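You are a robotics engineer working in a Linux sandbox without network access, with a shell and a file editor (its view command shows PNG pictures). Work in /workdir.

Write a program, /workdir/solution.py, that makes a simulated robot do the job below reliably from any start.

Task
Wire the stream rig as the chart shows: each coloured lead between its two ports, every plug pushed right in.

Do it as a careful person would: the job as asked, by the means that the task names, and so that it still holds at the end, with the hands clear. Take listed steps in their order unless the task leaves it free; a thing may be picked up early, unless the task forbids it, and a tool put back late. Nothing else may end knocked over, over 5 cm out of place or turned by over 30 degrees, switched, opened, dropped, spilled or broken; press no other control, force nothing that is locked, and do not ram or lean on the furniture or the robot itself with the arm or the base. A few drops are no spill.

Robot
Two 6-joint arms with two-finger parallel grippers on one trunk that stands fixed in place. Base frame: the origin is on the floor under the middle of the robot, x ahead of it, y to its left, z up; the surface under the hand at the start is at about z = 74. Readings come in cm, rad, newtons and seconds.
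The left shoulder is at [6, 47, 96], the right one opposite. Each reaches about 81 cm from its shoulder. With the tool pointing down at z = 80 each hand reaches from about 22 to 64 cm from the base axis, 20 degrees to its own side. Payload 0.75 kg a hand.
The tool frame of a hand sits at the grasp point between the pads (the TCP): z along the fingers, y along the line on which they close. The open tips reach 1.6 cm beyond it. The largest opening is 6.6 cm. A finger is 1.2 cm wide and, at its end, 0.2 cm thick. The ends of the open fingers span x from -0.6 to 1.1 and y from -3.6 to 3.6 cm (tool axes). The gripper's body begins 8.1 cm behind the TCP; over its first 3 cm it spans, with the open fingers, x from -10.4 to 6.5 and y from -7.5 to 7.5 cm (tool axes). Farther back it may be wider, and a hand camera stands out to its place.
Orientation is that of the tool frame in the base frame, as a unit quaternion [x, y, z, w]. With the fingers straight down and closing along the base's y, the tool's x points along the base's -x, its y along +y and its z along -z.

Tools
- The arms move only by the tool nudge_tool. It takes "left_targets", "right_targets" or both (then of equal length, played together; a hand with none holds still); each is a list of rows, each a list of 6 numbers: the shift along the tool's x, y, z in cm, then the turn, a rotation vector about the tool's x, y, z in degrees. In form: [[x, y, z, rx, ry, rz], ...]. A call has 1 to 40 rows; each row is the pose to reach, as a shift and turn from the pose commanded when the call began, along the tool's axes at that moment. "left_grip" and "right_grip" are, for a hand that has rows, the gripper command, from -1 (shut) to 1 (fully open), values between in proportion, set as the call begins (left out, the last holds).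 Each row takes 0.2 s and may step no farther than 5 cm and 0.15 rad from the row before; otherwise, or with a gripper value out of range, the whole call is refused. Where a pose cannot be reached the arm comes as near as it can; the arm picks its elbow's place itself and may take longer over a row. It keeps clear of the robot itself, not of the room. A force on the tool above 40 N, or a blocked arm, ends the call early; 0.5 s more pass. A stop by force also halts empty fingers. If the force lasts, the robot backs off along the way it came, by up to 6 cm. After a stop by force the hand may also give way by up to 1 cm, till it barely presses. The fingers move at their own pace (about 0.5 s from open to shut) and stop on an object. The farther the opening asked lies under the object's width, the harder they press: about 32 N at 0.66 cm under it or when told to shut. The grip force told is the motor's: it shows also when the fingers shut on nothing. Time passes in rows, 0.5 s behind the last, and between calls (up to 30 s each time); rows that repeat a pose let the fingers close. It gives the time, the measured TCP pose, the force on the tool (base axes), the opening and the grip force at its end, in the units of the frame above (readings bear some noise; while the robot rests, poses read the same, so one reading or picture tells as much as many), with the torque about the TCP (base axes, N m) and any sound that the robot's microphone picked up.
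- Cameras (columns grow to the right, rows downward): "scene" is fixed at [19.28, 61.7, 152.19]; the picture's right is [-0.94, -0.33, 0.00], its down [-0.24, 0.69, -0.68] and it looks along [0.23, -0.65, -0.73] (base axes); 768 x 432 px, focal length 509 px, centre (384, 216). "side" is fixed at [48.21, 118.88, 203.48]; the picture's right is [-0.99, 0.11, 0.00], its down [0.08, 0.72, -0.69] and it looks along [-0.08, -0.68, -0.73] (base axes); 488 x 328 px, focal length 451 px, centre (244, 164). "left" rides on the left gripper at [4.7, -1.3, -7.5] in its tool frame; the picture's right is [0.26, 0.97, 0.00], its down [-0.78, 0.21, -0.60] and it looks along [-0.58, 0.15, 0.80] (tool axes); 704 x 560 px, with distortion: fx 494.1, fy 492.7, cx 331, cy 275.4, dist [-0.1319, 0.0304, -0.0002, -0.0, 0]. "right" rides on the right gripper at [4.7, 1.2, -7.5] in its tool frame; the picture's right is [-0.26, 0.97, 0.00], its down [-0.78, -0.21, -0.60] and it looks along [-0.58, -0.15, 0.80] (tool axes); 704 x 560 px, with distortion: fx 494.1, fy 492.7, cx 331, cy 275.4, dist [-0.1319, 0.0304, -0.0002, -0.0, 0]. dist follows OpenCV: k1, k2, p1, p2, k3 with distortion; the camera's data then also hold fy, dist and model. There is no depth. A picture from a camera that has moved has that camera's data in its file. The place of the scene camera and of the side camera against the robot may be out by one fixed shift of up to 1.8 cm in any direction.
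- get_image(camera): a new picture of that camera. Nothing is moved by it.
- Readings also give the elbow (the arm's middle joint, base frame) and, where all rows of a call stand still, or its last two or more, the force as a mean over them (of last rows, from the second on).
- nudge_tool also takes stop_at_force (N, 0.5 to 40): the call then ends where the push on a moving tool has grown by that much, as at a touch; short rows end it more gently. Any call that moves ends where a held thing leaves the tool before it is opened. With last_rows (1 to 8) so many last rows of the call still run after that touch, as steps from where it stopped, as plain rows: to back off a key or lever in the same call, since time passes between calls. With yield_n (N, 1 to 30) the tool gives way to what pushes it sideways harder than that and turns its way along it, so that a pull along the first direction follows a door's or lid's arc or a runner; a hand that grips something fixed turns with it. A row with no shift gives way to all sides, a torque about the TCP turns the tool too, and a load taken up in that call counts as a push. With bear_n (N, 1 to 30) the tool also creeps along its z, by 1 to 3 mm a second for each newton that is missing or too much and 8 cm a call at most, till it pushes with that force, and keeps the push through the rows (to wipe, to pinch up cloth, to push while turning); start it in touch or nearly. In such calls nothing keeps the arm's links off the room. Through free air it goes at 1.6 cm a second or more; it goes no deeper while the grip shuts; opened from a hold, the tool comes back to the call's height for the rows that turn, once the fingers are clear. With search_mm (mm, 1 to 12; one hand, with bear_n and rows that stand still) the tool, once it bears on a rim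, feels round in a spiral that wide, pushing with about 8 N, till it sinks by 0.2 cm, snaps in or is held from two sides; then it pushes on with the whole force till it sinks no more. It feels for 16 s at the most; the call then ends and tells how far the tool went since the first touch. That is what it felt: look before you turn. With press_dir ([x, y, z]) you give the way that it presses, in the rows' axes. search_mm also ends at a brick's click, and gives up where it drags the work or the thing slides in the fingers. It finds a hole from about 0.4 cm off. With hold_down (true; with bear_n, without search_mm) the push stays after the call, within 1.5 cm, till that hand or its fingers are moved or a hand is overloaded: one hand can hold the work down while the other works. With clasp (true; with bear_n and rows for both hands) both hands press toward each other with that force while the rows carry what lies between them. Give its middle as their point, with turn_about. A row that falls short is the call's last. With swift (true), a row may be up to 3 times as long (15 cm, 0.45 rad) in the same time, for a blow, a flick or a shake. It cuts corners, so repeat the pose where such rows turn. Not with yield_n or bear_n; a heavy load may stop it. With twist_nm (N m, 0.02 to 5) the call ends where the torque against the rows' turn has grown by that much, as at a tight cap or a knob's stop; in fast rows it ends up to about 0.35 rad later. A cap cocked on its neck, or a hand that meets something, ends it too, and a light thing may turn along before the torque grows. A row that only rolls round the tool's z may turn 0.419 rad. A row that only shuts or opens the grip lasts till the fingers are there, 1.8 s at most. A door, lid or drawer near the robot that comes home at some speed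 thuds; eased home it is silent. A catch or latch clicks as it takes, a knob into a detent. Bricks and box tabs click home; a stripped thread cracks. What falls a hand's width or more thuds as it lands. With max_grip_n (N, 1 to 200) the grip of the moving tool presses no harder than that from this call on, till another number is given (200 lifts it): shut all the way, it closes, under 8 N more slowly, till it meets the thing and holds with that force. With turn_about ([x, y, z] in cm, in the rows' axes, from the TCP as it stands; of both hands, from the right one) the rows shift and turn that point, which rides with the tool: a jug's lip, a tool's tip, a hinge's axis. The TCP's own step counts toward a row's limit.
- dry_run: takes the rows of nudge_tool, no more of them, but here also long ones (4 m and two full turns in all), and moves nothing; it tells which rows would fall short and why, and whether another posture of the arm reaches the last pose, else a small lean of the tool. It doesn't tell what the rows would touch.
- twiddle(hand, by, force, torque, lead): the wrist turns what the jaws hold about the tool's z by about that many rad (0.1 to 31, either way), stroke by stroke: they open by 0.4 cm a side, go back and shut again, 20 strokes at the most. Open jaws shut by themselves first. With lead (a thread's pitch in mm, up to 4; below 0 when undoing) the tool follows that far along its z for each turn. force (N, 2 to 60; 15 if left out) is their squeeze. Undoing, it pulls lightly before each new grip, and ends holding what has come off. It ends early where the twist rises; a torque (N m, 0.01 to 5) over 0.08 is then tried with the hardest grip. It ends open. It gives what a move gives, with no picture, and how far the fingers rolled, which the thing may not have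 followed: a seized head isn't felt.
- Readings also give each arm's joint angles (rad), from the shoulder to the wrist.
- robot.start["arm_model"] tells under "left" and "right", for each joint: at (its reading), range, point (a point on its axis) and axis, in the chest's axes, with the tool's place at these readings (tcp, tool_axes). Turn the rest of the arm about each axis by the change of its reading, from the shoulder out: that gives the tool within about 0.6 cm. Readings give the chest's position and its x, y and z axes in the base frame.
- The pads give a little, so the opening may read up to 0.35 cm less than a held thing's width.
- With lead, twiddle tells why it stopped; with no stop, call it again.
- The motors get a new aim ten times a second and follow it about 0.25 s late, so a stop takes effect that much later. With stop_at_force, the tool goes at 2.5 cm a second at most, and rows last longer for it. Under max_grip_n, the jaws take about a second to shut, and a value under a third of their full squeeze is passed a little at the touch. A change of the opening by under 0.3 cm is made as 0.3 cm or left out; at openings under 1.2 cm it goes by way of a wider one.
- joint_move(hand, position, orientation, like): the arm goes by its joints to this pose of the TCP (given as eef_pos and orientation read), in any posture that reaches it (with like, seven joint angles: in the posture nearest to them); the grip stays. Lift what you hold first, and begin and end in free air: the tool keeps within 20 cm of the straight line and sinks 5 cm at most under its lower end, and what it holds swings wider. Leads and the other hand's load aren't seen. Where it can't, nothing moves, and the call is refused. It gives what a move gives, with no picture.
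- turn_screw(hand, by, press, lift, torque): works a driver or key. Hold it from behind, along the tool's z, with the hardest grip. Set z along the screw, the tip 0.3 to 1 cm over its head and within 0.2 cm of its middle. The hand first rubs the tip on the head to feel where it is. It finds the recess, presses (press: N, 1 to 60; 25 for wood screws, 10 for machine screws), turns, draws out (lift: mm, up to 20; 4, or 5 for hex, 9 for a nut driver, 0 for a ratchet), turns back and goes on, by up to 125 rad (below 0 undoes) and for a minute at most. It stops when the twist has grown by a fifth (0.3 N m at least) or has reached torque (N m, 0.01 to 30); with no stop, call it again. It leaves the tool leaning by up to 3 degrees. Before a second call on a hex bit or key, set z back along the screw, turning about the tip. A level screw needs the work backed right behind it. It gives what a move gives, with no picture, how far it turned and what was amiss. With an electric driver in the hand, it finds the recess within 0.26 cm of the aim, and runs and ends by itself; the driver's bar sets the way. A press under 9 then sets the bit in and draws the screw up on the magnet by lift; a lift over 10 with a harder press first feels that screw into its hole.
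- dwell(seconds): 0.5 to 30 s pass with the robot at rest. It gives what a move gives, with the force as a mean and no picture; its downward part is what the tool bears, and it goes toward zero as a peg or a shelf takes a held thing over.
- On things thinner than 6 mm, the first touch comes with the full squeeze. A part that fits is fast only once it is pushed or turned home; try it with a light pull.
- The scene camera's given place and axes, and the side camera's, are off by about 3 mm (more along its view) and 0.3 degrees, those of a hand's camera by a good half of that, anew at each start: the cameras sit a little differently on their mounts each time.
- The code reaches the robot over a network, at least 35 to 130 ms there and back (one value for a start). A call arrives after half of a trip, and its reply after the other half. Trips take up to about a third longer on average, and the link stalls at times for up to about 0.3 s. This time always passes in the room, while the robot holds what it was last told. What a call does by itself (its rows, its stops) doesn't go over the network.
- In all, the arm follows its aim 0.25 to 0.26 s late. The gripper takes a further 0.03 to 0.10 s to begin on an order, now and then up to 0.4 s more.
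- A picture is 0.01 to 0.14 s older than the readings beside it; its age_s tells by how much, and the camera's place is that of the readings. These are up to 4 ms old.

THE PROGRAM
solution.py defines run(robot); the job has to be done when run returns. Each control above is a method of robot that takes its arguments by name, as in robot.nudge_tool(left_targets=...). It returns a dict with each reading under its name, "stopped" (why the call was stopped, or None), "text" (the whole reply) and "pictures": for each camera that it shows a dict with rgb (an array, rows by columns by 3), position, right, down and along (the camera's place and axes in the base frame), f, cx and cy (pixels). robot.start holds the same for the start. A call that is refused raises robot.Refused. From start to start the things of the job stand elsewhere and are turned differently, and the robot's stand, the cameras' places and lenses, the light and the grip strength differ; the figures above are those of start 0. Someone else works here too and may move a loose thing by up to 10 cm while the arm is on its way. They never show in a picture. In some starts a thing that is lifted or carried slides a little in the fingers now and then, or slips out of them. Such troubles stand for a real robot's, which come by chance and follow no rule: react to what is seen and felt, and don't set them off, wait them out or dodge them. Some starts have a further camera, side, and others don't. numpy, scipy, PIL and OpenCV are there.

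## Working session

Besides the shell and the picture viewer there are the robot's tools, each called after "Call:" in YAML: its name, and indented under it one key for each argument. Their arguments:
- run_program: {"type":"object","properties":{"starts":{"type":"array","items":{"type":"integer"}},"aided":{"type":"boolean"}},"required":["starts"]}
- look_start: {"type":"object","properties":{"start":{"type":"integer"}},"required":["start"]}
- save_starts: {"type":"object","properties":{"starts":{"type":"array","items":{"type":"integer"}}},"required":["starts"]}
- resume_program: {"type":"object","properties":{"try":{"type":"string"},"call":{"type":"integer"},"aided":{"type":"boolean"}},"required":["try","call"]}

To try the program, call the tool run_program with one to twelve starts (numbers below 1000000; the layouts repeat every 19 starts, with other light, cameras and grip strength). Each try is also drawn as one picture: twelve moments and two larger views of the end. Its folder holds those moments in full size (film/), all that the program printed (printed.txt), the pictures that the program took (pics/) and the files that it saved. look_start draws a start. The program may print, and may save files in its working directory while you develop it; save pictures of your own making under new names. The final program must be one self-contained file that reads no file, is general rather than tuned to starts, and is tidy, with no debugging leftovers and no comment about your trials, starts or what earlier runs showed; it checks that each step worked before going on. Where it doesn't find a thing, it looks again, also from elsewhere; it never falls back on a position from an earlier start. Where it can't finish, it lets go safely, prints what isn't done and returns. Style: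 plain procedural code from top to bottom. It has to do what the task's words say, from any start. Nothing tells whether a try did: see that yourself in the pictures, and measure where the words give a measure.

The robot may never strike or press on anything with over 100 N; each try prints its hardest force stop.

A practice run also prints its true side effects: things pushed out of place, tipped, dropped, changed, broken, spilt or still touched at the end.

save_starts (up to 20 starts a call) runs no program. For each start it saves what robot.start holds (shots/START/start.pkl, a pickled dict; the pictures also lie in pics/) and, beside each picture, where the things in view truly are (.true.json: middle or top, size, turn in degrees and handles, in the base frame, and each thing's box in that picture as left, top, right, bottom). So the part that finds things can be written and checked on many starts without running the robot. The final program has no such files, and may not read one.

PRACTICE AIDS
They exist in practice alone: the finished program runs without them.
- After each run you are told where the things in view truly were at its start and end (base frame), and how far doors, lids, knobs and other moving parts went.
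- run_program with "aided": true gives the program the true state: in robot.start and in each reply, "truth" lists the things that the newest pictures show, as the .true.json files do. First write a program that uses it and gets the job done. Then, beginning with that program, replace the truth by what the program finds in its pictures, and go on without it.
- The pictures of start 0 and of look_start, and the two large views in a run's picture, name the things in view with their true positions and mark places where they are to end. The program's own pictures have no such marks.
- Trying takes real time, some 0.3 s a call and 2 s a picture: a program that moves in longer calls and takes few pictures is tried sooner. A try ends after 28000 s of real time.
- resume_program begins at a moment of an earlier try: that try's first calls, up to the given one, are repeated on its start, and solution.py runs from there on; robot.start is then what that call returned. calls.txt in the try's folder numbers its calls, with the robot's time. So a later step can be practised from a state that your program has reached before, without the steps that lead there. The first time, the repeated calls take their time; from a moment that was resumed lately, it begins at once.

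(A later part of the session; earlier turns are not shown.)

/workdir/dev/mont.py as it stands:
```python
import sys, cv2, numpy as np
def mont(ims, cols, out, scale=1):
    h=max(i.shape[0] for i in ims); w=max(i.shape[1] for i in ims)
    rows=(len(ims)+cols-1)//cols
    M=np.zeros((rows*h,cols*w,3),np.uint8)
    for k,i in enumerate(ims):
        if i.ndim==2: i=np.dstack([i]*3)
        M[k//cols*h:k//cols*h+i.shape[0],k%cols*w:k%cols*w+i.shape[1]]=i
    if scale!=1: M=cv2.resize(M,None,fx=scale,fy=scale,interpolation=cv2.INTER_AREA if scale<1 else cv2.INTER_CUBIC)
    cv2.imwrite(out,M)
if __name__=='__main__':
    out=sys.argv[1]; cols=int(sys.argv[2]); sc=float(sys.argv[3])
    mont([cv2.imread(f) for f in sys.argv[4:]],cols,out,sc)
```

View /workdir/view/a.png

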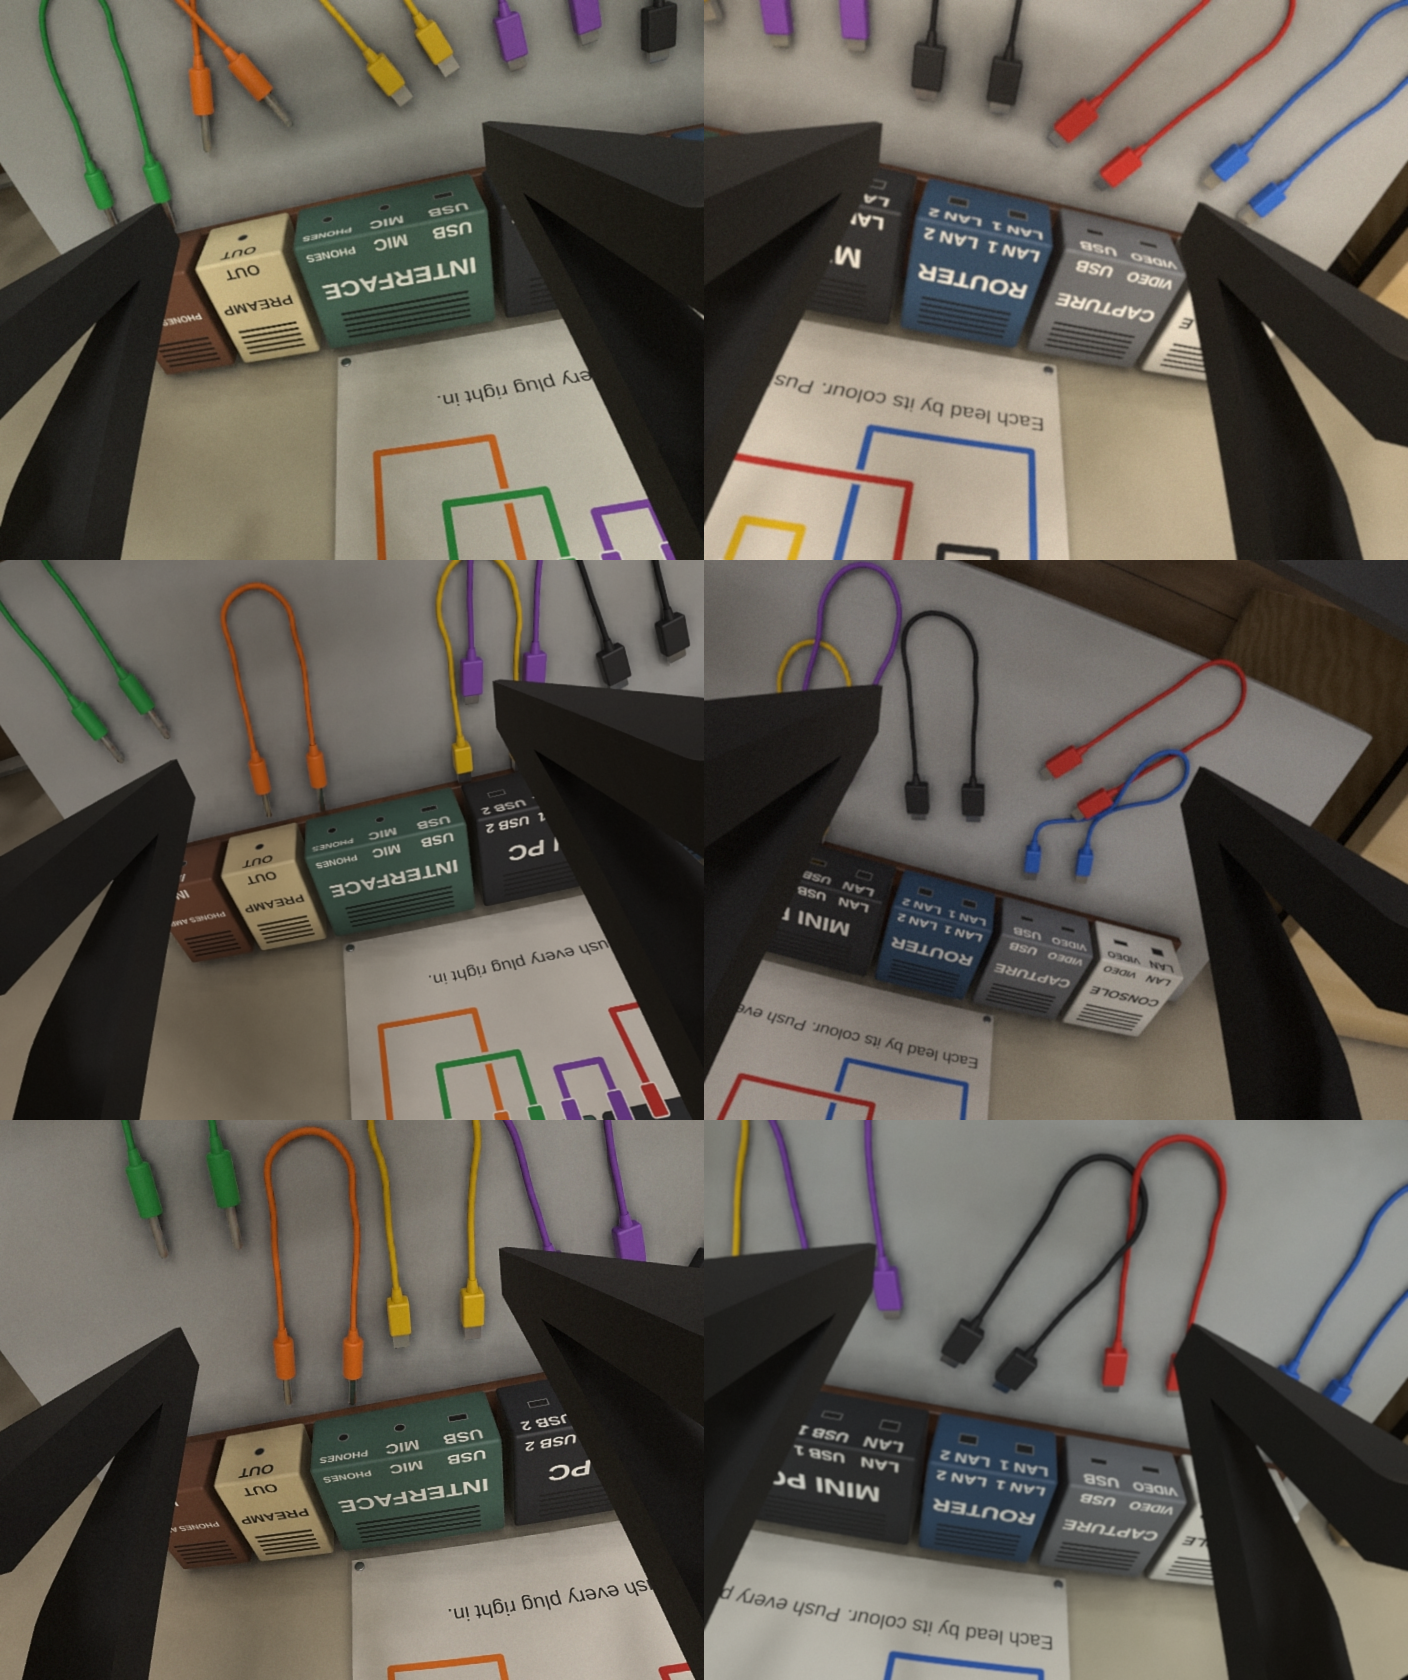

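```bash
cd /workdir; cat > solution.py <<'E'
import numpy as np, time, os, pickle, sys
from scipy.spatial.transform import Rotation as Rot

DOWN = np.diag([-1.0, 1.0, -1.0])
def pose(r, h):
    return np.array(r[h+'_eef_pos']), Rot.from_quat(r[h+'_orientation']).as_matrix()
def rows(r, h, p, R, step=3.0, turn=0.12):
    p0, R0 = pose(r, h)
    d = R0.T @ (np.array(p)-p0); w = Rot.from_matrix(R0.T@R).as_rotvec()
    n = int(max(1, np.ceil(np.linalg.norm(d)/step), np.ceil(np.linalg.norm(w)/turn)))
    return [list(map(float, np.r_[d*k/n, np.degrees(w)*k/n])) for k in range(1, n+1)]
def run(robot):
    print(os.getcwd(), os.listdir('.'), sys.version, os.cpu_count())
    print([a for a in dir(robot) if not a.startswith('_')])
    r = robot.start
    print(r.keys())
    log=[]
    def go(h, p, R, **kw):
        nonlocal r
        t=time.time()
        r = robot.nudge_tool(**{h+'_targets': rows(r, h, p, R)}, **kw)
        p1,R1=pose(r,h)
        print(h, 'want', np.round(p,2), 'got', p1, 'rot err', np.degrees(Rot.from_matrix(R1@R.T).as_rotvec()).round(2), 'F', r[h+'_contact_force'], 'clock', r['clock'], 'dt %.2f'%(time.time()-t), list(r.get('pictures',{})), r['stopped'])
    def pic(c):
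        t=time.time()
        q = robot.get_image(camera=c)
        print('pic', c, 'dt %.2f'%(time.time()-t), q['clock'] if 'clock' in q else None)
        log.append(q)
        return q
    go('right', [30,-30,100], DOWN)
    print(r['text'])
    for k in range(3): go('left', [40,22,92], DOWN)
    q=pic('left'); print(q['text'], q.keys()); print(q.get('truth'))
    for k in range(3): go('left', [47,25,85], DOWN, left_grip=-0.5)
    pic('left')
    for k in range(2): go('left', [50,25,80], DOWN)
    pic('left'); pic('scene')
    T = Rot.from_rotvec([0,-np.radians(25),0]).as_matrix()@DOWN
    for k in range(2): go('left', [50,25,80], T)
    pic('left'); pic('scene')
    T = Rot.from_rotvec([0,-np.radians(50),0]).as_matrix()@DOWN
    for k in range(2): go('left', [50,25,82], T)
    pic('left'); pic('scene')
    pickle.dump(log, open('log.pkl','wb'))
E
```

```text
(no output)
```

Call:
run_program:
  starts: [0]
  aided: true

```text
start 0: the program ran to its end; ended at 15 s after 21 calls; force stops 0; side effects: none; picture: runs/002_start0/film.png
truly, at the start (base frame, cm): blue lead middle [37.8, 27.3, 74.3]; blue plug middle [48.5, 27.7, 74.7], turned -102.0 degrees; blue plug middle [47.5, 22.6, 74.7], turned -102.0 degrees; red lead middle [40.6, 9.5, 74.4]; red plug middle [48.3, 16.6, 74.5], turned -61.0 degrees; red plug middle [50.5, 11.9, 74.5], turned -60.0 degrees; black lead middle [33.3, 8.4, 74.6]; black plug middle [40.7, 15.9, 74.6], turned -58.0 degrees; black plug middle [42.4, 11.4, 74.7], turned -51.0 degrees; purple lead middle [34.3, 6.1, 74.5]; purple plug middle [43.9, 2.6, 74.6], turned -126.0 degrees; purple plug middle [41.9, -1.0, 74.6], turned -119.0 degrees; yellow lead middle [39.6, -10.2, 74.3]; yellow plug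 middle [49.6, -7.0, 74.7], turned -87.0 degrees; yellow plug middle [49.9, -12.1, 74.7], turned -87.0 degrees; orange lead middle [36.6, -17.0, 74.3]
truly, at the end (base frame, cm): blue lead middle [37.8, 27.3, 74.3]; blue plug middle [48.5, 27.7, 74.7], turned -102.0 degrees; blue plug middle [47.5, 22.6, 74.7], turned -102.0 degrees; red lead middle [40.6, 9.5, 74.4]; red plug middle [48.3, 16.6, 74.5], turned -61.0 degrees; red plug middle [50.5, 11.9, 74.5], turned -60.0 degrees; black lead middle [33.3, 8.4, 74.6]; black plug middle [40.7, 15.9, 74.6], turned -58.0 degrees; black plug middle [42.4, 11.4, 74.7], turned -51.0 degrees; purple lead middle [34.3, 6.1, 74.5]; purple plug middle [43.9, 2.6, 74.6], turned -126.0 degrees; purple plug middle [41.9, -1.0, 74.6], turned -119.0 degrees; yellow lead middle [39.6, -10.2, 74.3]; yellow plug middle [49.6, -7.0, 74.7], turned -87.0 degrees; yellow plug middle [49.9, -12.1, 74.7], turned -87.0 degrees; orange lead middle [36.6, -17.0, 74.3]
g', 'centre': [40.7, 15.9, 74.6], 'size': [2.1, 1.2, 4.8], 'yaw': -58.0, 'tilt': 90, 'foot_top_z': [74.0, 75.2]}, {'name': 'black plug', 'centre': [42.4, 11.4, 74.7], 'size': [2.1, 1.2, 4.8], 'yaw': -51.0, 'tilt': 86, 'foot_top_z': [73.9, 75.5]}, {'name': 'purple lead', 'centre': [34.3, 6.1, 74.5], 'corners': [[28.3, 7.2, 74.4], [39.8, 0.1, 74.6], [42.1, 4.0, 74.8], [29.9, 10.3, 74.2]], 'top_z': 74.8}, {'name': 'purple plug', 'centre': [43.9, 2.6, 74.6], 'size': [1.7, 1.1, 4.8], 'yaw': -126.0, 'tilt': 87, 'foot_top_z': [74.0, 75.3]}, {'name': 'purple plug', 'centre': [41.9, -1.0, 74.6], 'size': [1.7, 1.1, 4.8], 'yaw': -119.0, 'tilt': 89, 'foot_top_z': [74.0, 75.2]}, {'name': 'yellow lead', 'centre': [39.6, -10.2, 74.3], 'corners': [[33.6, -9.0, 74.2], [33.9, -12.6, 74.2], [47.6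, -12.3, 74.7], [47.3, -7.1, 74.7]], 'top_z': 74.7}, {'name': 'yellow plug', 'centre': [49.6, -7.0, 74.7], 'size': [1.5, 1.4, 4.8], 'yaw': -87.0, 'tilt': 90, 'foot_top_z': [74.0, 75.4]}, {'name': 'yellow plug', 'centre': [49.9, -12.1, 74.7], 'size': [1.5, 1.4, 4.8], 'yaw': -87.0, 'tilt': 90, 'foot_top_z': [74.0, 75.4]}, {'name': 'orange lead', 'centre': [36.6, -17.0, 74.3], 'corners': [[30.8, -17.8, 74.2], [42.9, -21.2, 74.7], [44.2, -16.2, 74.7], [31.5, -14.2, 74.2]], 'top_z': 74.7}]
left want [47 25 85] got [46.56 25.   84.96] rot err [ 0.34  0.8  -0.11] F [-6.7, 2.8, 0.5] clock 6.8 dt 0.54 [] None
left want [47 25 85] got [46.97 24.84 84.86] rot err [-0.23 -0.11 -0.23] F [-5.4, 3.3, 1.5] clock 7.6 dt 0.30 [] None
left want [47 25 85] got [47.11 25.03 84.9 ] rot err [-0.34 -0.23 -0.23] F [-3.8, 2.7, 1.2] clock 8.3 dt 0.30 [] None
pic left dt 0.76 None
left want [50 25 80] got [49.93 25.17 80.22] rot err [0.23 0.   0.46] F [-5.7, 2.9, 1.4] clock 9.4 dt 0.39 [] None
left want [50 25 80] got [50.2  24.96 79.9 ] rot err [-0.11  0.    0.  ] F [-7.5, 3.2, 1.1] clock 10.1 dt 0.30 [] None
pic left dt 0.74 None
pic scene dt 0.45 None
left want [50 25 80] got [50.05 25.1  79.03] rot err [0.71 1.1  0.51] F [5.8, -4.5, -4.4] clock 11.6 dt 0.52 [] None
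left want [50 25 80] got [49.94 25.04 79.93] rot err [-0.17 -0.29 -0.27] F [6.5, -4.4, -4.0] clock 12.3 dt 0.31 [] None
pic left dt 0.74 None
pic scene dt 0.47 None
left want [50 25 82] got [50.09 24.79 82.4 ] rot err [-0.42 -0.16 -0.19] F [3.8, -2.3, -3.2] clock 13.8 dt 0.61 [] None
left want [50 25 82] got [50.09 24.94 82.42] rot err [-0.21 -0.57 -0.1 ] F [2.9, -2.1, -0.8] clock 14.6 dt 0.32 [] None
pic left dt 0.73 None
pic scene dt 0.48 None
```

```bash
cd /workdir; ls -R runs | head -60; cat runs/002_start0/calls.txt | cut -c1-200; cut -c1-400 runs/002_start0/printed.txt
```

```text
runs:
002_start0

runs/002_start0:
calls.txt
film
film.png
log.pkl
pics
printed.txt
solution.py

runs/002_start0/film:
00_0s.png
01_0s.png
02_5s.png
03_5s.png
04_10s.png
05_10s.png
06_12s.png
07_12s.png
08_15s.png
09_15s.png
10_15s.png
11_15s.png

runs/002_start0/pics:
000_left.json
000_left.png
000_right.json
000_right.png
000_scene.json
000_scene.png
000_side.json
000_side.png
006_left.json
006_left.png
010_left.json
010_left.png
013_left.json
013_left.png
014_scene.json
014_scene.png
017_left.json
017_left.png
018_scene.json
018_scene.png
021_left.json
021_left.png
022_scene.json
022_scene.png
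1 1.8 s nudge_tool
2 3.9 s nudge_tool
3 4.7 s nudge_tool
4 5.4 s nudge_tool
5 5.5 s get_image
6 6.8 s nudge_tool
7 7.6 s nudge_tool
8 8.3 s nudge_tool
9 8.4 s get_image
10 9.4 s nudge_tool
11 10.1 s nudge_tool
12 10.2 s get_image
13 10.2 s get_image
14 11.6 s nudge_tool
15 12.3 s nudge_tool
16 12.4 s get_image
17 12.4 s get_image
18 13.8 s nudge_tool
19 14.6 s nudge_tool
20 14.6 s get_image
21 14.7 s get_image
/workdir/runs/002_start0 ['.link', 'solution.py', 'printed.txt', 'pics'] 3.13.15 (main, Aug  5 2026, 12:25:43) [GCC 15.3.0] 2
['Refused', 'start']
dict_keys(['stopped', 'text', 'clock', 'left_eef_pos', 'left_orientation', 'left_contact_force', 'left_ft_torque', 'left_width', 'left_grasp_force', 'left_joint angles', 'left_elbow', 'right_eef_pos', 'right_orientation', 'right_contact_force', 'right_ft_torque', 'right_width', 'right_grasp_force', 'right_joint angles', 'right_elbow', 'chest position', 'chest axes', 'truth', 'pictures', 'arm_model
right want [ 30 -30 100] got [ 30.03 -30.    99.79] rot err [ 0.23  0.23 -0.23] F [3.6, 1.8, 1.7] clock 1.8 dt 0.71 [] None
clock: 1.8
left_eef_pos: [27.29, 9.38, 106.57]
left_orientation: [0.002, 1.0, 0.008, -0.005]
left_contact_force: [-2.4, 3.7, -2.6]
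left_ft_torque: [-0.12, -0.15, -0.01]
left_width: 6.61
left_grasp_force: 0.1
left_joint angles: [1.056, 0.271, 0.0, 1.192, 0.002, 1.696, 1.051]
left_elbow: [12.8, 35.01, 123.31]
right_eef_pos: [30.03, -30.0, 99.79]
right_orientation: [0.002, 1.0, 0.002, -0.002]
right_contact_force: [3.6, 1.8, 1.7]
right_ft_torque: [-0.18, 0.1, 0.03]
right_width: 6.61
right_grasp_force: 0.2
right_joint angles: [0.613, -0.188, 0.0, 1.988, 0.005, 1.344, 0.614]
right_elbow: [6.2, -46.9, 126.59]
right joints allow a turn about the tool's z of: [2.443, -3.665]
chest position: [-0.03, -0.0, 96.01]
chest axes: [[1.0, 0.0, 0.0], [0.0, 1.0, 0.0], [0.0, 0.0, 1.0]]
left want [40 22 92] got [40.21 21.81 92.61] rot err [-0.57 -0.23  0.34] F [0.3, -1.1, 3.7] clock 3.9 dt 1.19 [] None
left want [40 22 92] got [40.03 22.01 91.93] rot err [-0.23 -0.23  0.11] F [-0.8, -0.9, 2.3] clock 4.7 dt 0.29 [] None
left want [40 22 92] got [39.83 22.08 91.73] rot err [ 0.23  0.34 -0.23] F [-3.9, 2.5, 0.1] clock 5.4 dt 0.30 [] None
pic left dt 1.10 None
taken dict_keys(['stopped', 'text', 'taken', 'truth', 'pictures'])
[{'name': 'blue lead', 'centre': [37.8, 27.3, 74.3], 'corners': [[31.4, 26.5, 74.2], [45.2, 23.1, 74.7], [46.3, 28.2, 74.7], [32.0, 30.1, 74.2]], 'top_z': 74.7}, {'name': 'blue plug', 'centre': [48.5, 27.7, 74.7], 'size': [1.5, 1.4, 4.8], 'yaw': -102.0, 'tilt': 90, 'foot_top_z': [74.0, 75.4]}, {'name': 'blue plug', 'centre': [47.5, 22.6, 74.7], 'size': [1.5, 1.4, 4.8], 'yaw': -102.0, 'tilt': 90, '
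left want [47 25 85] got [46.56 25.   84.96] rot err [ 0.34  0.8  -0.11] F [-6.7, 2.8, 0.5] clock 6.8 dt 0.54 [] None
left want [47 25 85] got [46.97 24.84 84.86] rot err [-0.23 -0.11 -0.23] F [-5.4, 3.3, 1.5] clock 7.6 dt 0.30 [] None
left want [47 25 85] got [47.11 25.03 84.9 ] rot err [-0.34 -0.23 -0.23] F [-3.8, 2.7, 1.2] clock 8.3 dt 0.30 [] None
pic left dt 0.76 None
left want [50 25 80] got [49.93 25.17 80.22] rot err [0.23 0.   0.46] F [-5.7, 2.9, 1.4] clock 9.4 dt 0.39 [] None
left want [50 25 80] got [50.2  24.96 79.9 ] rot err [-0.11  0.    0.  ] F [-7.5, 3.2, 1.1] clock 10.1 dt 0.30 [] None
pic left dt 0.74 None
pic scene dt 0.45 None
left want [50 25 80] got [50.05 25.1  79.03] rot err [0.71 1.1  0.51] F [5.8, -4.5, -4.4] clock 11.6 dt 0.52 [] None
left want [50 25 80] got [49.94 25.04 79.93] rot err [-0.17 -0.29 -0.27] F [6.5, -4.4, -4.0] clock 12.3 dt 0.31 [] None
pic left dt 0.74 None
pic scene dt 0.47 None
left want [50 25 82] got [50.09 24.79 82.4 ] rot err [-0.42 -0.16 -0.19] F [3.8, -2.3, -3.2] clock 13.8 dt 0.61 [] None
left want [50 25 82] got [50.09 24.94 82.42] rot err [-0.21 -0.57 -0.1 ] F [2.9, -2.1, -0.8] clock 14.6 dt 0.32 [] None
pic left dt 0.73 None
pic scene dt 0.48 None
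```

View /workdir/runs/002_start0/film.png

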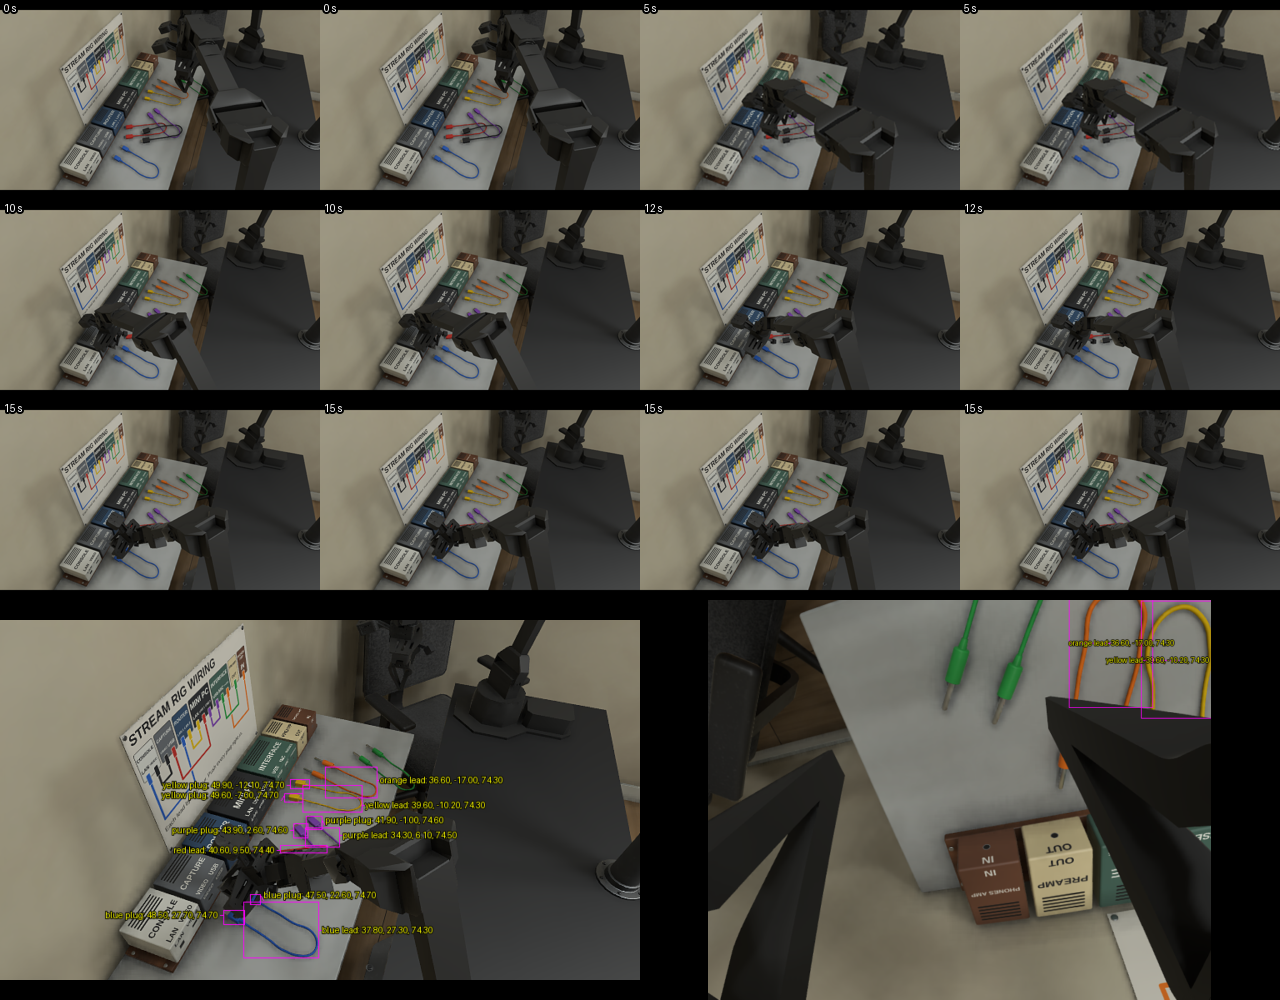

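```bash
cd /workdir; python3 dev/mont.py view/a.png 2 1 runs/002_start0/pics/{006,010,013,017,021}_left.png runs/002_start0/pics/018_scene.png
```

```text
(no output)
```

View /workdir/view/a.png

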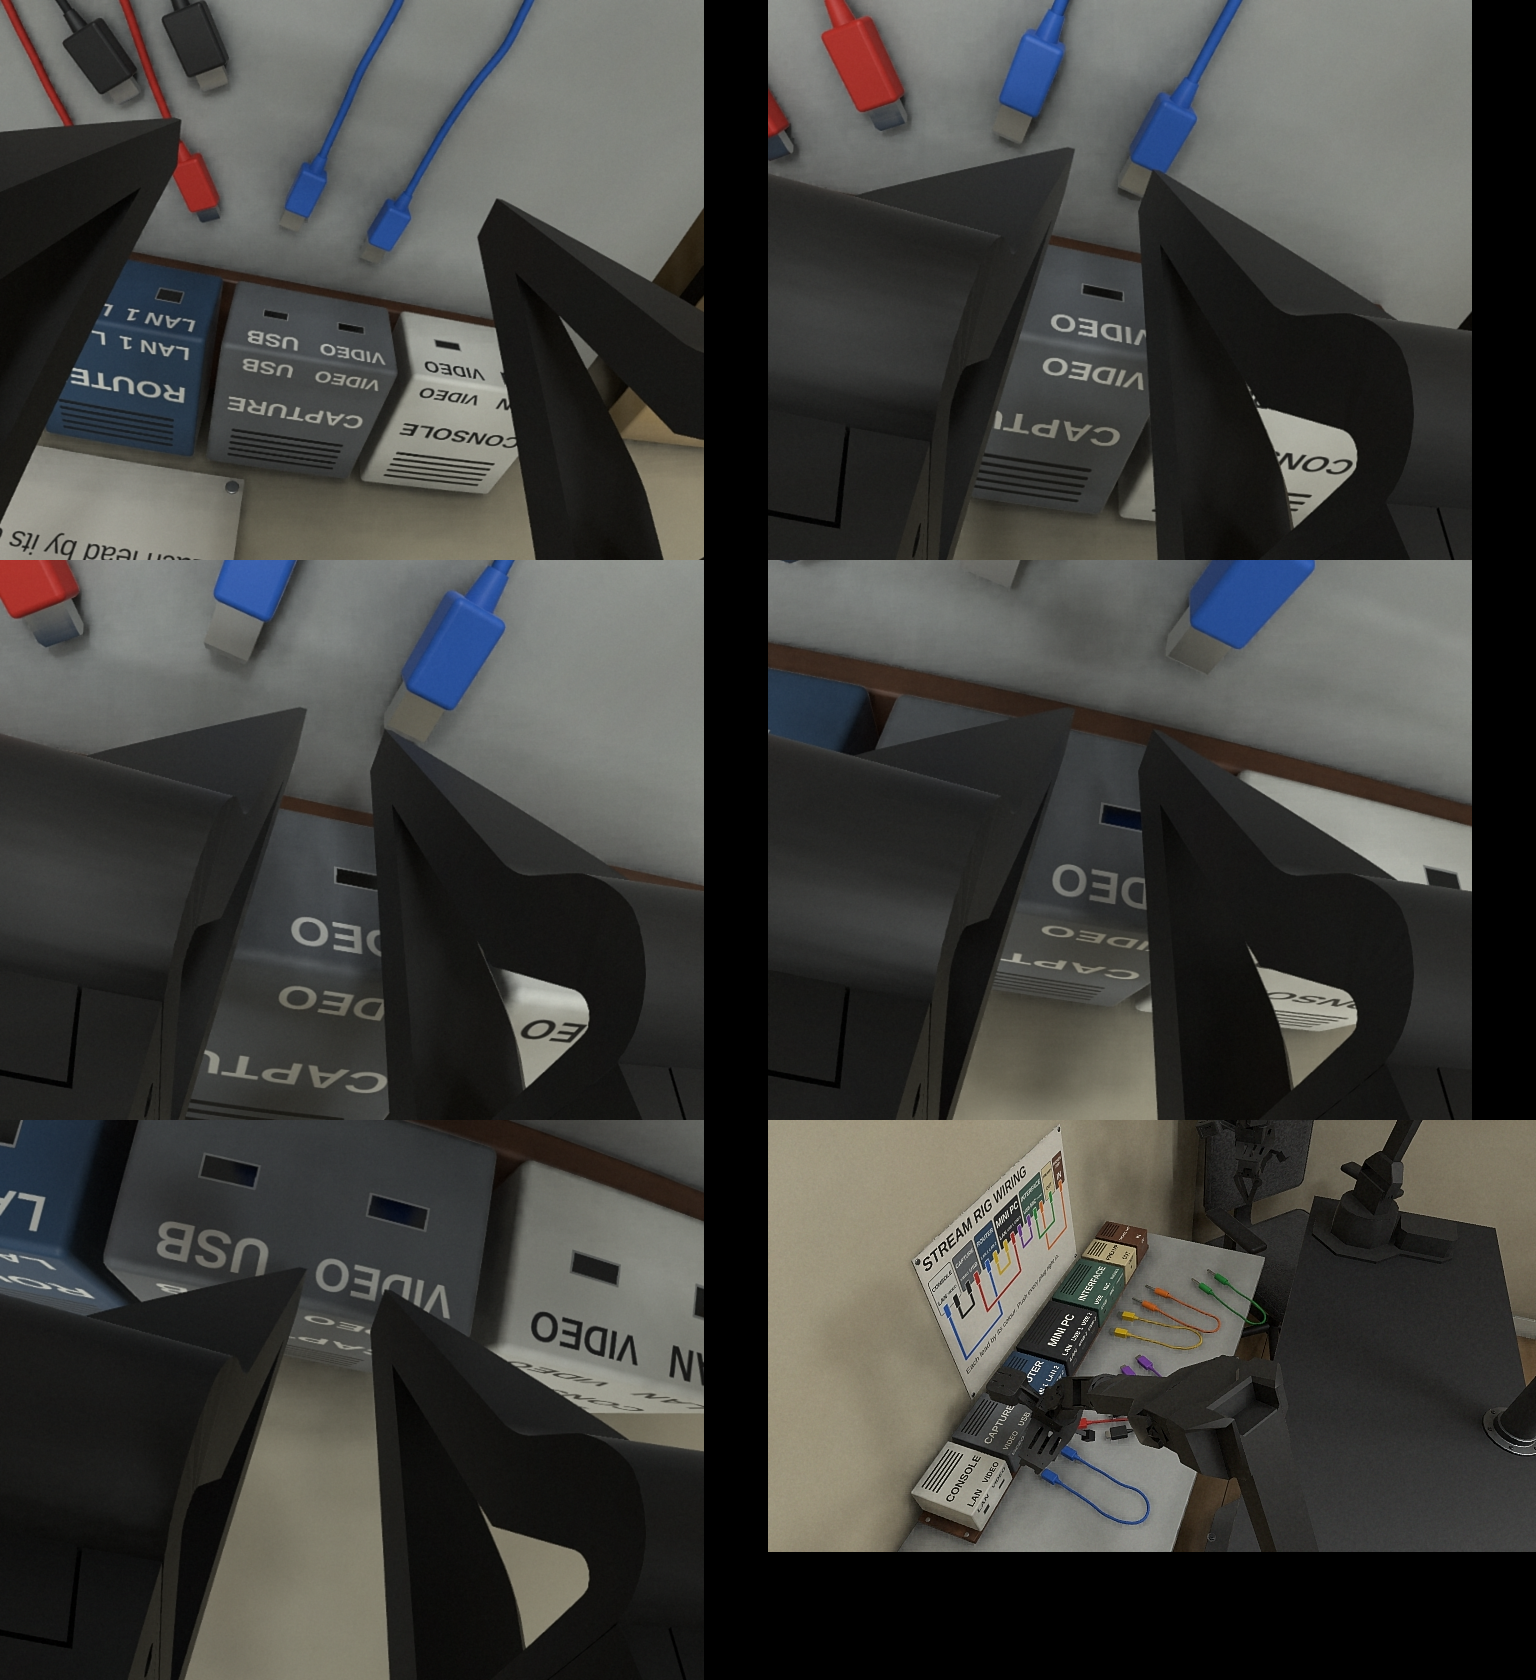

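```bash
cd /workdir; cat > dev/lib.py <<'E'
import numpy as np, time, os, pickle, sys
from scipy.spatial.transform import Rotation as Rot
DOWN = np.diag([-1.0, 1.0, -1.0])
def rv(x,y,z): return Rot.from_rotvec(np.radians([x,y,z])).as_matrix()
def ori(tilt=0,yaw=0,roll=0): return rv(0,0,yaw)@rv(roll,0,0)@rv(0,-tilt,0)@DOWN
def pose(r, h):
    return np.array(r[h+'_eef_pos']), Rot.from_quat(r[h+'_orientation']).as_matrix()
class Bot:
    def __init__(s,robot):
        s.robot=robot; s.r=robot.start; s.log=[]
    def rows(s,h,p,R,step=3.0,turn=0.12):
        p0,R0=pose(s.r,h)
        d=R0.T@(np.array(p)-p0); w=Rot.from_matrix(R0.T@R).as_rotvec()
        n=int(max(1,np.ceil(np.linalg.norm(d)/step),np.ceil(np.linalg.norm(w)/turn)))
        return [list(map(float,np.r_[d*k/n,np.degrees(w)*k/n])) for k in range(1,n+1)]
    def show(s,h,tag=''):
        r=s.r
        print(tag,h,r[h+'_eef_pos'],'F',r[h+'_contact_force'],'T',r[h+'_ft_torque'],'w',r[h+'_width'],r[h+'_grasp_force'],'t',r['clock'],r['stopped'],
              [l for l in r['text'].split('\n') if not l.startswith(('left','right','chest','clock'))])
    def nudge(s,h,rows,**kw):
        if 'grip' in kw: kw[h+'_grip']=kw.pop('grip')
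        s.r=s.robot.nudge_tool(**{h+'_targets':rows},**kw)
        s.show(h)
        return s.r
    def go(s,h,p,R,n=1,step=3.0,**kw):
        for k in range(n): s.nudge(h,s.rows(h,p,R,step),**kw)
    def pic(s,c,tag=''):
        q=s.robot.get_image(camera=c)
        e=dict(cam=c,tag=tag,pic=q['pictures'][c],truth=q.get('truth'),r={k:v for k,v in s.r.items() if k not in('pictures','truth')})
        s.log.append(e); return e
    def save(s):
        pickle.dump(s.log,open('log.pkl','wb'))
E
cat > solution.py <<'E'
import sys; sys.path.insert(0,'/workdir/dev')
from lib import *
def run(robot):
    b=Bot(robot)
    b.go('right',[28,-42,100],DOWN); b.go('left',[28,42,100],DOWN)
    b.pic('scene')
    for h,ys,park in (('left',[38,30,22,14,6,-2,-10],[28,42,100]),('right',[-30,-22,-14,-6,2,10,18],[28,-42,100])):
        s=1 if h=='left' else -1
        for y in ys:
            b.go(h,[43,y,90],ori(0,-10*s)); b.pic(h,'top')
        for y in ys[::-1]:
            b.go(h,[45,y,84],ori(35,-10*s)); b.pic(h,'front')
        for y in ys[1::2]:
            b.go(h,[38,y,98],ori(45,-10*s)); b.pic(h,'chart')
        b.go(h,park,DOWN)
    b.save()
E
```

```text
(no output)
```

Call:
run_program:
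  starts: [0,12]

```text
start 0: the program ran to its end; ended at 59 s after 73 calls; force stops 0; side effects: none; picture: runs/003_start0/film.png
truly, at the start (base frame, cm): blue lead middle [37.8, 27.3, 74.3]; blue plug middle [48.5, 27.7, 74.7], turned -102.0 degrees; blue plug middle [47.5, 22.6, 74.7], turned -102.0 degrees; red lead middle [40.6, 9.5, 74.4]; red plug middle [48.3, 16.6, 74.5], turned -61.0 degrees; red plug middle [50.5, 11.9, 74.5], turned -60.0 degrees; black lead middle [33.3, 8.4, 74.6]; black plug middle [40.7, 15.9, 74.6], turned -58.0 degrees; black plug middle [42.4, 11.4, 74.7], turned -51.0 degrees; purple lead middle [34.3, 6.1, 74.5]; purple plug middle [43.9, 2.6, 74.6], turned -126.0 degrees; purple plug middle [41.9, -1.0, 74.6], turned -119.0 degrees; yellow lead middle [39.6, -10.2, 74.3]; yellow plug middle [49.6, -7.0, 74.7], turned -87.0 degrees; yellow plug middle [49.9, -12.1, 74.7], turned -87.0 degrees; orange lead middle [36.6, -17.0, 74.3]
truly, at the end (base frame, cm): blue lead middle [37.8, 27.3, 74.3]; blue plug middle [48.5, 27.7, 74.7], turned -102.0 degrees; blue plug middle [47.5, 22.6, 74.7], turned -102.0 degrees; red lead middle [40.6, 9.5, 74.4]; red plug middle [48.3, 16.6, 74.5], turned -61.0 degrees; red plug middle [50.5, 11.9, 74.5], turned -60.0 degrees; black lead middle [33.3, 8.4, 74.6]; black plug middle [40.7, 15.9, 74.6], turned -58.0 degrees; black plug middle [42.4, 11.4, 74.7], turned -51.0 degrees; purple lead middle [34.3, 6.1, 74.5]; purple plug middle [43.9, 2.6, 74.6], turned -126.0 degrees; purple plug middle [41.9, -1.0, 74.6], turned -119.0 degrees; yellow lead middle [39.6, -10.2, 74.3]; yellow plug middle [49.6, -7.0, 74.7], turned -87.0 degrees; yellow plug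 middle [49.9, -12.1, 74.7], turned -87.0 degrees; orange lead middle [36.6, -17.0, 74.3]
 13.9, 84.1] F [4.7, -5.8, -2.9] T [0.06, 0.07, 0.13] w 6.61 0.1 t 19.3 None []
 left [45.08, 21.96, 84.16] F [4.3, -3.5, -3.8] T [-0.04, -0.04, -0.08] w 6.61 0.1 t 20.6 None []
 left [45.0, 30.21, 84.22] F [4.2, -3.0, -4.4] T [0.16, 0.01, 0.04] w 6.61 0.0 t 22.0 None []
 left [45.03, 37.69, 84.07] F [6.1, -1.7, -3.1] T [0.09, 0.01, 0.08] w 6.61 0.1 t 23.2 None []
 left [37.78, 30.14, 97.5] F [1.6, 0.1, -3.8] T [-0.09, -0.08, -0.07] w 6.61 0.1 t 25.0 None []
 left [37.98, 14.28, 98.74] F [-2.8, 5.0, -1.4] T [-0.08, -0.05, -0.1] w 6.61 0.0 t 26.8 None []
 left [38.15, -2.22, 97.97] F [-3.0, 8.6, -1.7] T [-0.09, -0.06, -0.14] w 6.61 0.0 t 28.7 None []
 left [28.28, 41.98, 99.94] F [5.6, -1.0, 0.5] T [-0.01, -0.15, -0.02] w 6.61 0.1 t 32.5 None []
 right [42.85, -30.19, 90.18] F [-4.9, -2.0, 0.1] T [0.04, -0.09, -0.03] w 6.61 0.1 t 34.7 None []
 right [42.92, -21.87, 89.98] F [-6.0, -4.3, -0.8] T [0.16, -0.16, -0.01] w 6.61 0.2 t 35.9 None []
 right [43.05, -14.17, 89.95] F [-6.5, -6.1, -0.2] T [0.09, -0.17, 0.0] w 6.61 0.1 t 37.1 None []
 right [43.07, -5.89, 89.94] F [-8.0, -8.0, -1.0] T [0.11, -0.1, 0.02] w 6.61 0.1 t 38.3 None []
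 right [42.94, -1.32, 89.53] F [-3.7, -4.6, 0.9] T [0.09, -0.14, 0.0] w 6.61 0.0 t 39.6 None []
 right [43.1, -1.16, 89.45] F [1.1, 0.9, -1.2] T [-0.17, 0.1, 0.0] w 6.61 0.0 t 40.4 None []
 right [43.02, -1.28, 88.84] F [1.4, -0.2, -1.7] T [-0.21, 0.07, 0.0] w 6.61 0.0 t 41.2 None []
 right [42.93, -0.46, 88.56] F [0.5, 1.1, -2.3] T [-0.11, 0.16, 0.05] w 6.61 0.0 t 42.0 None []
 right [43.66, 4.77, 86.61] F [-3.3, -3.2, -2.1] T [-0.1, 0.1, 0.01] w 6.61 0.0 t 43.2 None []
 right [45.39, 1.96, 83.91] F [5.1, 8.3, -1.8] T [-0.04, 0.11, -0.09] w 6.61 0.1 t 44.7 None []
 right [45.03, -6.12, 83.75] F [4.8, 8.0, -3.5] T [-0.12, 0.05, -0.13] w 6.61 0.0 t 45.9 None []
 right [44.92, -14.06, 84.31] F [4.5, 5.9, -3.1] T [-0.1, 0.03, -0.15] w 6.61 0.1 t 47.1 None []
 right [45.28, -21.75, 84.02] F [4.7, 5.3, -3.7] T [-0.07, 0.05, -0.17] w 6.61 0.0 t 48.5 None []
 right [44.92, -29.9, 84.14] F [5.2, 3.3, -3.3] T [-0.14, 0.04, -0.17] w 6.61 0.1 t 49.7 None []
 right [37.74, -22.29, 97.42] F [-0.2, 0.9, -4.3] T [0.1, -0.02, 0.16] w 6.61 0.0 t 51.5 None []
 right [38.17, -6.25, 99.06] F [-2.0, -6.3, -0.6] T [0.1, -0.07, 0.14] w 6.61 0.1 t 53.4 None []
 right [38.25, 10.31, 97.82] F [-3.3, -9.8, -2.3] T [0.04, -0.06, 0.01] w 6.61 0.1 t 55.2 None []
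 right [27.93, -41.74, 99.79] F [4.2, 1.9, 1.7] T [-0.03, -0.19, -0.01] w 6.61 0.1 t 59.4 None []

start 12: the program ran to its end; ended at 59 s after 73 calls; force stops 1, the hardest at 40 N; side effects: none; picture: runs/003_start12/film.png
truly, at the start (base frame, cm): blue lead middle [35.1, 38.5, 74.3]; blue plug middle [45.6, 40.7, 74.7], turned -92.0 degrees; blue plug middle [45.4, 35.5, 74.7], turned -92.0 degrees; red lead middle [36.7, 22.5, 74.4]; red plug middle [46.2, 27.0, 74.5], turned -79.0 degrees; red plug middle [46.9, 21.9, 74.5], turned -78.0 degrees; black lead middle [38.8, 16.1, 74.4]; black plug middle [48.8, 14.6, 74.6], turned -113.0 degrees; black plug middle [47.2, 10.3, 74.6], turned -112.0 degrees; purple lead middle [34.9, -0.3, 74.3]; purple plug middle [44.1, 4.5, 74.5], turned -77.0 degrees; purple plug middle [45.3, -0.6, 74.5], turned -77.0 degrees; yellow lead middle [36.4, -8.2, 74.3]; yellow plug middle [46.7, -6.5, 74.7], turned -95.0 degrees; yellow plug middle [46.2, -11.7, 74.7], turned -95.0 degrees; orange lead middle [38.8, -16.0, 74.3]
truly, at the end (base frame, cm): blue lead middle [35.1, 38.5, 74.3]; blue plug middle [45.6, 40.7, 74.7], turned -92.0 degrees; blue plug middle [45.4, 35.5, 74.7], turned -92.0 degrees; red lead middle [36.7, 22.5, 74.4]; red plug middle [46.2, 27.0, 74.5], turned -79.0 degrees; red plug middle [46.9, 21.9, 74.5], turned -78.0 degrees; black lead middle [38.8, 16.1, 74.4]; black plug middle [48.8, 14.6, 74.6], turned -113.0 degrees; black plug middle [47.2, 10.3, 74.6], turned -112.0 degrees; purple lead middle [34.9, 0.3, 74.3]; purple plug middle [44.0, 5.2, 74.5], turned -75.0 degrees; purple plug middle [45.2, 0.9, 74.5], turned -73.0 degrees; yellow lead middle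 [36.2, -6.8, 74.3]; yellow plug middle [46.1, -0.6, 74.7], turned -74.0 degrees; yellow plug middle [46.2, -11.7, 74.7], turned -96.0 degrees; orange lead middle [38.8, -16.0, 74.3]
[0.06, -0.13, -0.04] w 6.6 0.1 t 32.2 None ['stops so far: 1, the hardest at 40 N']
 right [42.76, -30.4, 90.01] F [-5.0, -2.1, 0.4] T [-0.11, 0.12, -0.01] w 6.6 0.1 t 34.3 None ['stops so far: 1, the hardest at 40 N']
 right [43.06, -21.78, 89.91] F [-4.5, -3.7, -1.1] T [0.11, -0.14, 0.03] w 6.6 0.1 t 35.5 None ['stops so far: 1, the hardest at 40 N']
 right [43.01, -14.1, 89.89] F [-5.8, -5.2, -0.6] T [0.11, -0.06, 0.01] w 6.6 0.0 t 36.7 None ['stops so far: 1, the hardest at 40 N']
 right [43.09, -5.97, 89.92] F [-7.5, -7.8, -1.2] T [0.04, -0.08, 0.04] w 6.6 0.0 t 37.9 None ['stops so far: 1, the hardest at 40 N']
 right [43.13, -1.12, 90.05] F [-2.4, -1.1, 1.6] T [0.03, -0.09, 0.02] w 6.6 0.0 t 39.0 None ['stops so far: 1, the hardest at 40 N']
 right [43.11, -1.08, 90.01] F [-1.3, -1.2, 1.7] T [0.0, -0.12, -0.03] w 6.6 0.0 t 39.8 None ['stops so far: 1, the hardest at 40 N']
 right [43.12, -1.07, 90.01] F [-0.8, -0.9, 1.9] T [-0.01, -0.08, 0.03] w 6.6 0.1 t 40.6 None ['stops so far: 1, the hardest at 40 N']
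 right [43.11, -0.85, 89.93] F [-0.8, -0.4, 1.6] T [-0.06, 0.12, 0.02] w 6.6 0.1 t 41.4 None ['stops so far: 1, the hardest at 40 N']
 right [44.0, 6.1, 86.11] F [0.6, 0.6, 2.5] T [-0.08, 0.17, -0.01] w 6.6 0.0 t 42.8 None ['stops so far: 1, the hardest at 40 N']
 right [44.93, 1.87, 82.35] F [6.6, 10.0, -2.9] T [0.0, 0.02, -0.01] w 6.6 0.0 t 43.9 None ['stops so far: 1, the hardest at 40 N']
 right [45.17, -6.04, 84.2] F [4.7, 7.7, -3.0] T [-0.04, 0.05, -0.07] w 6.6 0.1 t 45.1 None ['stops so far: 1, the hardest at 40 N']
 right [45.04, -13.94, 84.14] F [4.4, 5.1, -3.3] T [-0.1, 0.06, -0.08] w 6.6 0.0 t 46.3 None ['stops so far: 1, the hardest at 40 N']
 right [45.12, -21.87, 84.23] F [5.6, 4.4, -3.0] T [-0.07, 0.06, -0.07] w 6.6 0.1 t 47.5 None ['stops so far: 1, the hardest at 40 N']
 right [45.03, -30.02, 84.07] F [5.4, 2.1, -2.8] T [-0.06, 0.04, -0.1] w 6.6 0.2 t 48.7 None ['stops so far: 1, the hardest at 40 N']
 right [37.82, -22.43, 97.81] F [0.8, 0.3, -2.9] T [0.14, 0.03, 0.07] w 6.6 0.0 t 50.7 None ['stops so far: 1, the hardest at 40 N']
 right [37.89, -6.06, 98.76] F [-2.5, -6.4, -0.9] T [0.06, -0.09, 0.12] w 6.6 0.1 t 52.5 None ['stops so far: 1, the hardest at 40 N']
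 right [38.07, 10.24, 97.87] F [-4.1, -11.5, -1.3] T [0.02, -0.09, -0.01] w 6.6 0.0 t 54.3 None ['stops so far: 1, the hardest at 40 N']
 right [27.94, -41.85, 99.86] F [5.0, 1.5, 0.4] T [-0.04, -0.13, -0.01] w 6.6 0.0 t 58.5 None ['stops so far: 1, the hardest at 40 N']
```

```bash
cd /workdir; head -22 runs/003_start12/printed.txt | cut -c1-250; python3 - <<'E'
import pickle,sys,cv2
sys.path.insert(0,'dev')
from mont import mont
L=pickle.load(open('runs/003_start0/log.pkl','rb'))
ims=[e['pic']['rgb'][:,:,::-1] for e in L]
mont(ims[1:18],4,'view/a.png',0.6); mont(ims[18:],4,'view/b.png',0.6)
E
```

```text
 right [28.07, -41.89, 99.95] F [4.3, 1.7, 0.9] T [-0.04, -0.2, -0.01] w 6.6 0.1 t 2.6 None []
 left [28.13, 41.9, 99.91] F [4.9, -1.0, 0.7] T [0.02, -0.15, 0.01] w 6.6 0.1 t 5.1 None []
 left [42.49, 38.15, 90.03] F [-4.3, 1.5, -0.5] T [0.06, 0.13, -0.01] w 6.6 0.1 t 7.1 None []
 left [43.14, 29.99, 90.0] F [-5.0, 2.0, -0.7] T [-0.11, -0.06, 0.0] w 6.6 0.0 t 8.4 None []
 left [42.98, 21.97, 89.95] F [-5.1, 3.9, -0.9] T [-0.15, -0.06, 0.01] w 6.6 0.2 t 9.6 None []
 left [43.13, 14.0, 89.95] F [-6.9, 5.1, -0.7] T [-0.06, -0.13, -0.03] w 6.6 0.0 t 10.8 None []
 left [43.05, 6.07, 89.89] F [-7.9, 6.6, -1.3] T [-0.12, -0.03, 0.03] w 6.6 0.1 t 12.0 None []
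 left [43.08, 1.27, 90.04] F [-1.9, 2.8, 0.7] T [-0.01, -0.09, 0.01] w 6.6 0.2 t 13.1 None []
 left [43.11, 1.23, 89.97] F [-1.6, 2.5, 0.9] T [-0.09, -0.12, 0.02] w 6.6 0.1 t 14.0 None []
 left [44.13, -5.47, 88.75] F [0.9, -3.2, 10.7] T [0.03, 0.11, 0.01] w 6.6 0.0 t 15.4 None []
 left [44.03, -1.69, 75.8] F [-3.5, 7.0, 1.6] T [-0.05, -0.07, -0.04] w 6.6 0.0 t 16.8 stopped in row 3 (left hand): the force on the tool passed its limit at 40 N (the readings are from after the stop); the commanded pose is now the measured one ['s
 left [44.8, 6.29, 82.62] F [4.5, -7.5, -3.1] T [0.02, 0.09, 0.1] w 6.6 0.1 t 18.2 None ['stops so far: 1, the hardest at 40 N']
 left [45.07, 13.96, 84.02] F [5.3, -6.1, -2.1] T [0.04, 0.04, 0.1] w 6.6 0.1 t 19.4 None ['stops so far: 1, the hardest at 40 N']
 left [45.0, 21.95, 84.16] F [4.2, -4.5, -2.9] T [0.05, 0.0, 0.11] w 6.6 0.0 t 20.6 None ['stops so far: 1, the hardest at 40 N']
 left [45.1, 29.84, 84.09] F [4.7, -2.5, -2.9] T [0.03, 0.04, 0.11] w 6.6 0.0 t 21.8 None ['stops so far: 1, the hardest at 40 N']
 left [45.13, 38.03, 84.04] F [5.9, -0.5, -3.2] T [0.1, 0.03, -0.01] w 6.6 0.0 t 23.0 None ['stops so far: 1, the hardest at 40 N']
 left [37.66, 30.38, 97.76] F [0.6, 0.3, -4.0] T [-0.03, -0.06, -0.09] w 6.6 0.1 t 24.8 None ['stops so far: 1, the hardest at 40 N']
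 left [38.14, 14.02, 98.82] F [-1.6, 5.7, -0.2] T [-0.04, -0.03, -0.13] w 6.6 0.1 t 26.6 None ['stops so far: 1, the hardest at 40 N']
 left [38.18, -1.98, 97.99] F [-2.3, 7.4, -0.4] T [-0.09, -0.12, -0.11] w 6.6 0.0 t 28.4 None ['stops so far: 1, the hardest at 40 N']
 left [28.3, 41.52, 99.67] F [4.0, -1.4, 0.4] T [0.06, -0.13, -0.04] w 6.6 0.1 t 32.2 None ['stops so far: 1, the hardest at 40 N']
 right [42.76, -30.4, 90.01] F [-5.0, -2.1, 0.4] T [-0.11, 0.12, -0.01] w 6.6 0.1 t 34.3 None ['stops so far: 1, the hardest at 40 N']
 right [43.06, -21.78, 89.91] F [-4.5, -3.7, -1.1] T [0.11, -0.14, 0.03] w 6.6 0.1 t 35.5 None ['stops so far: 1, the hardest at 40 N']
```

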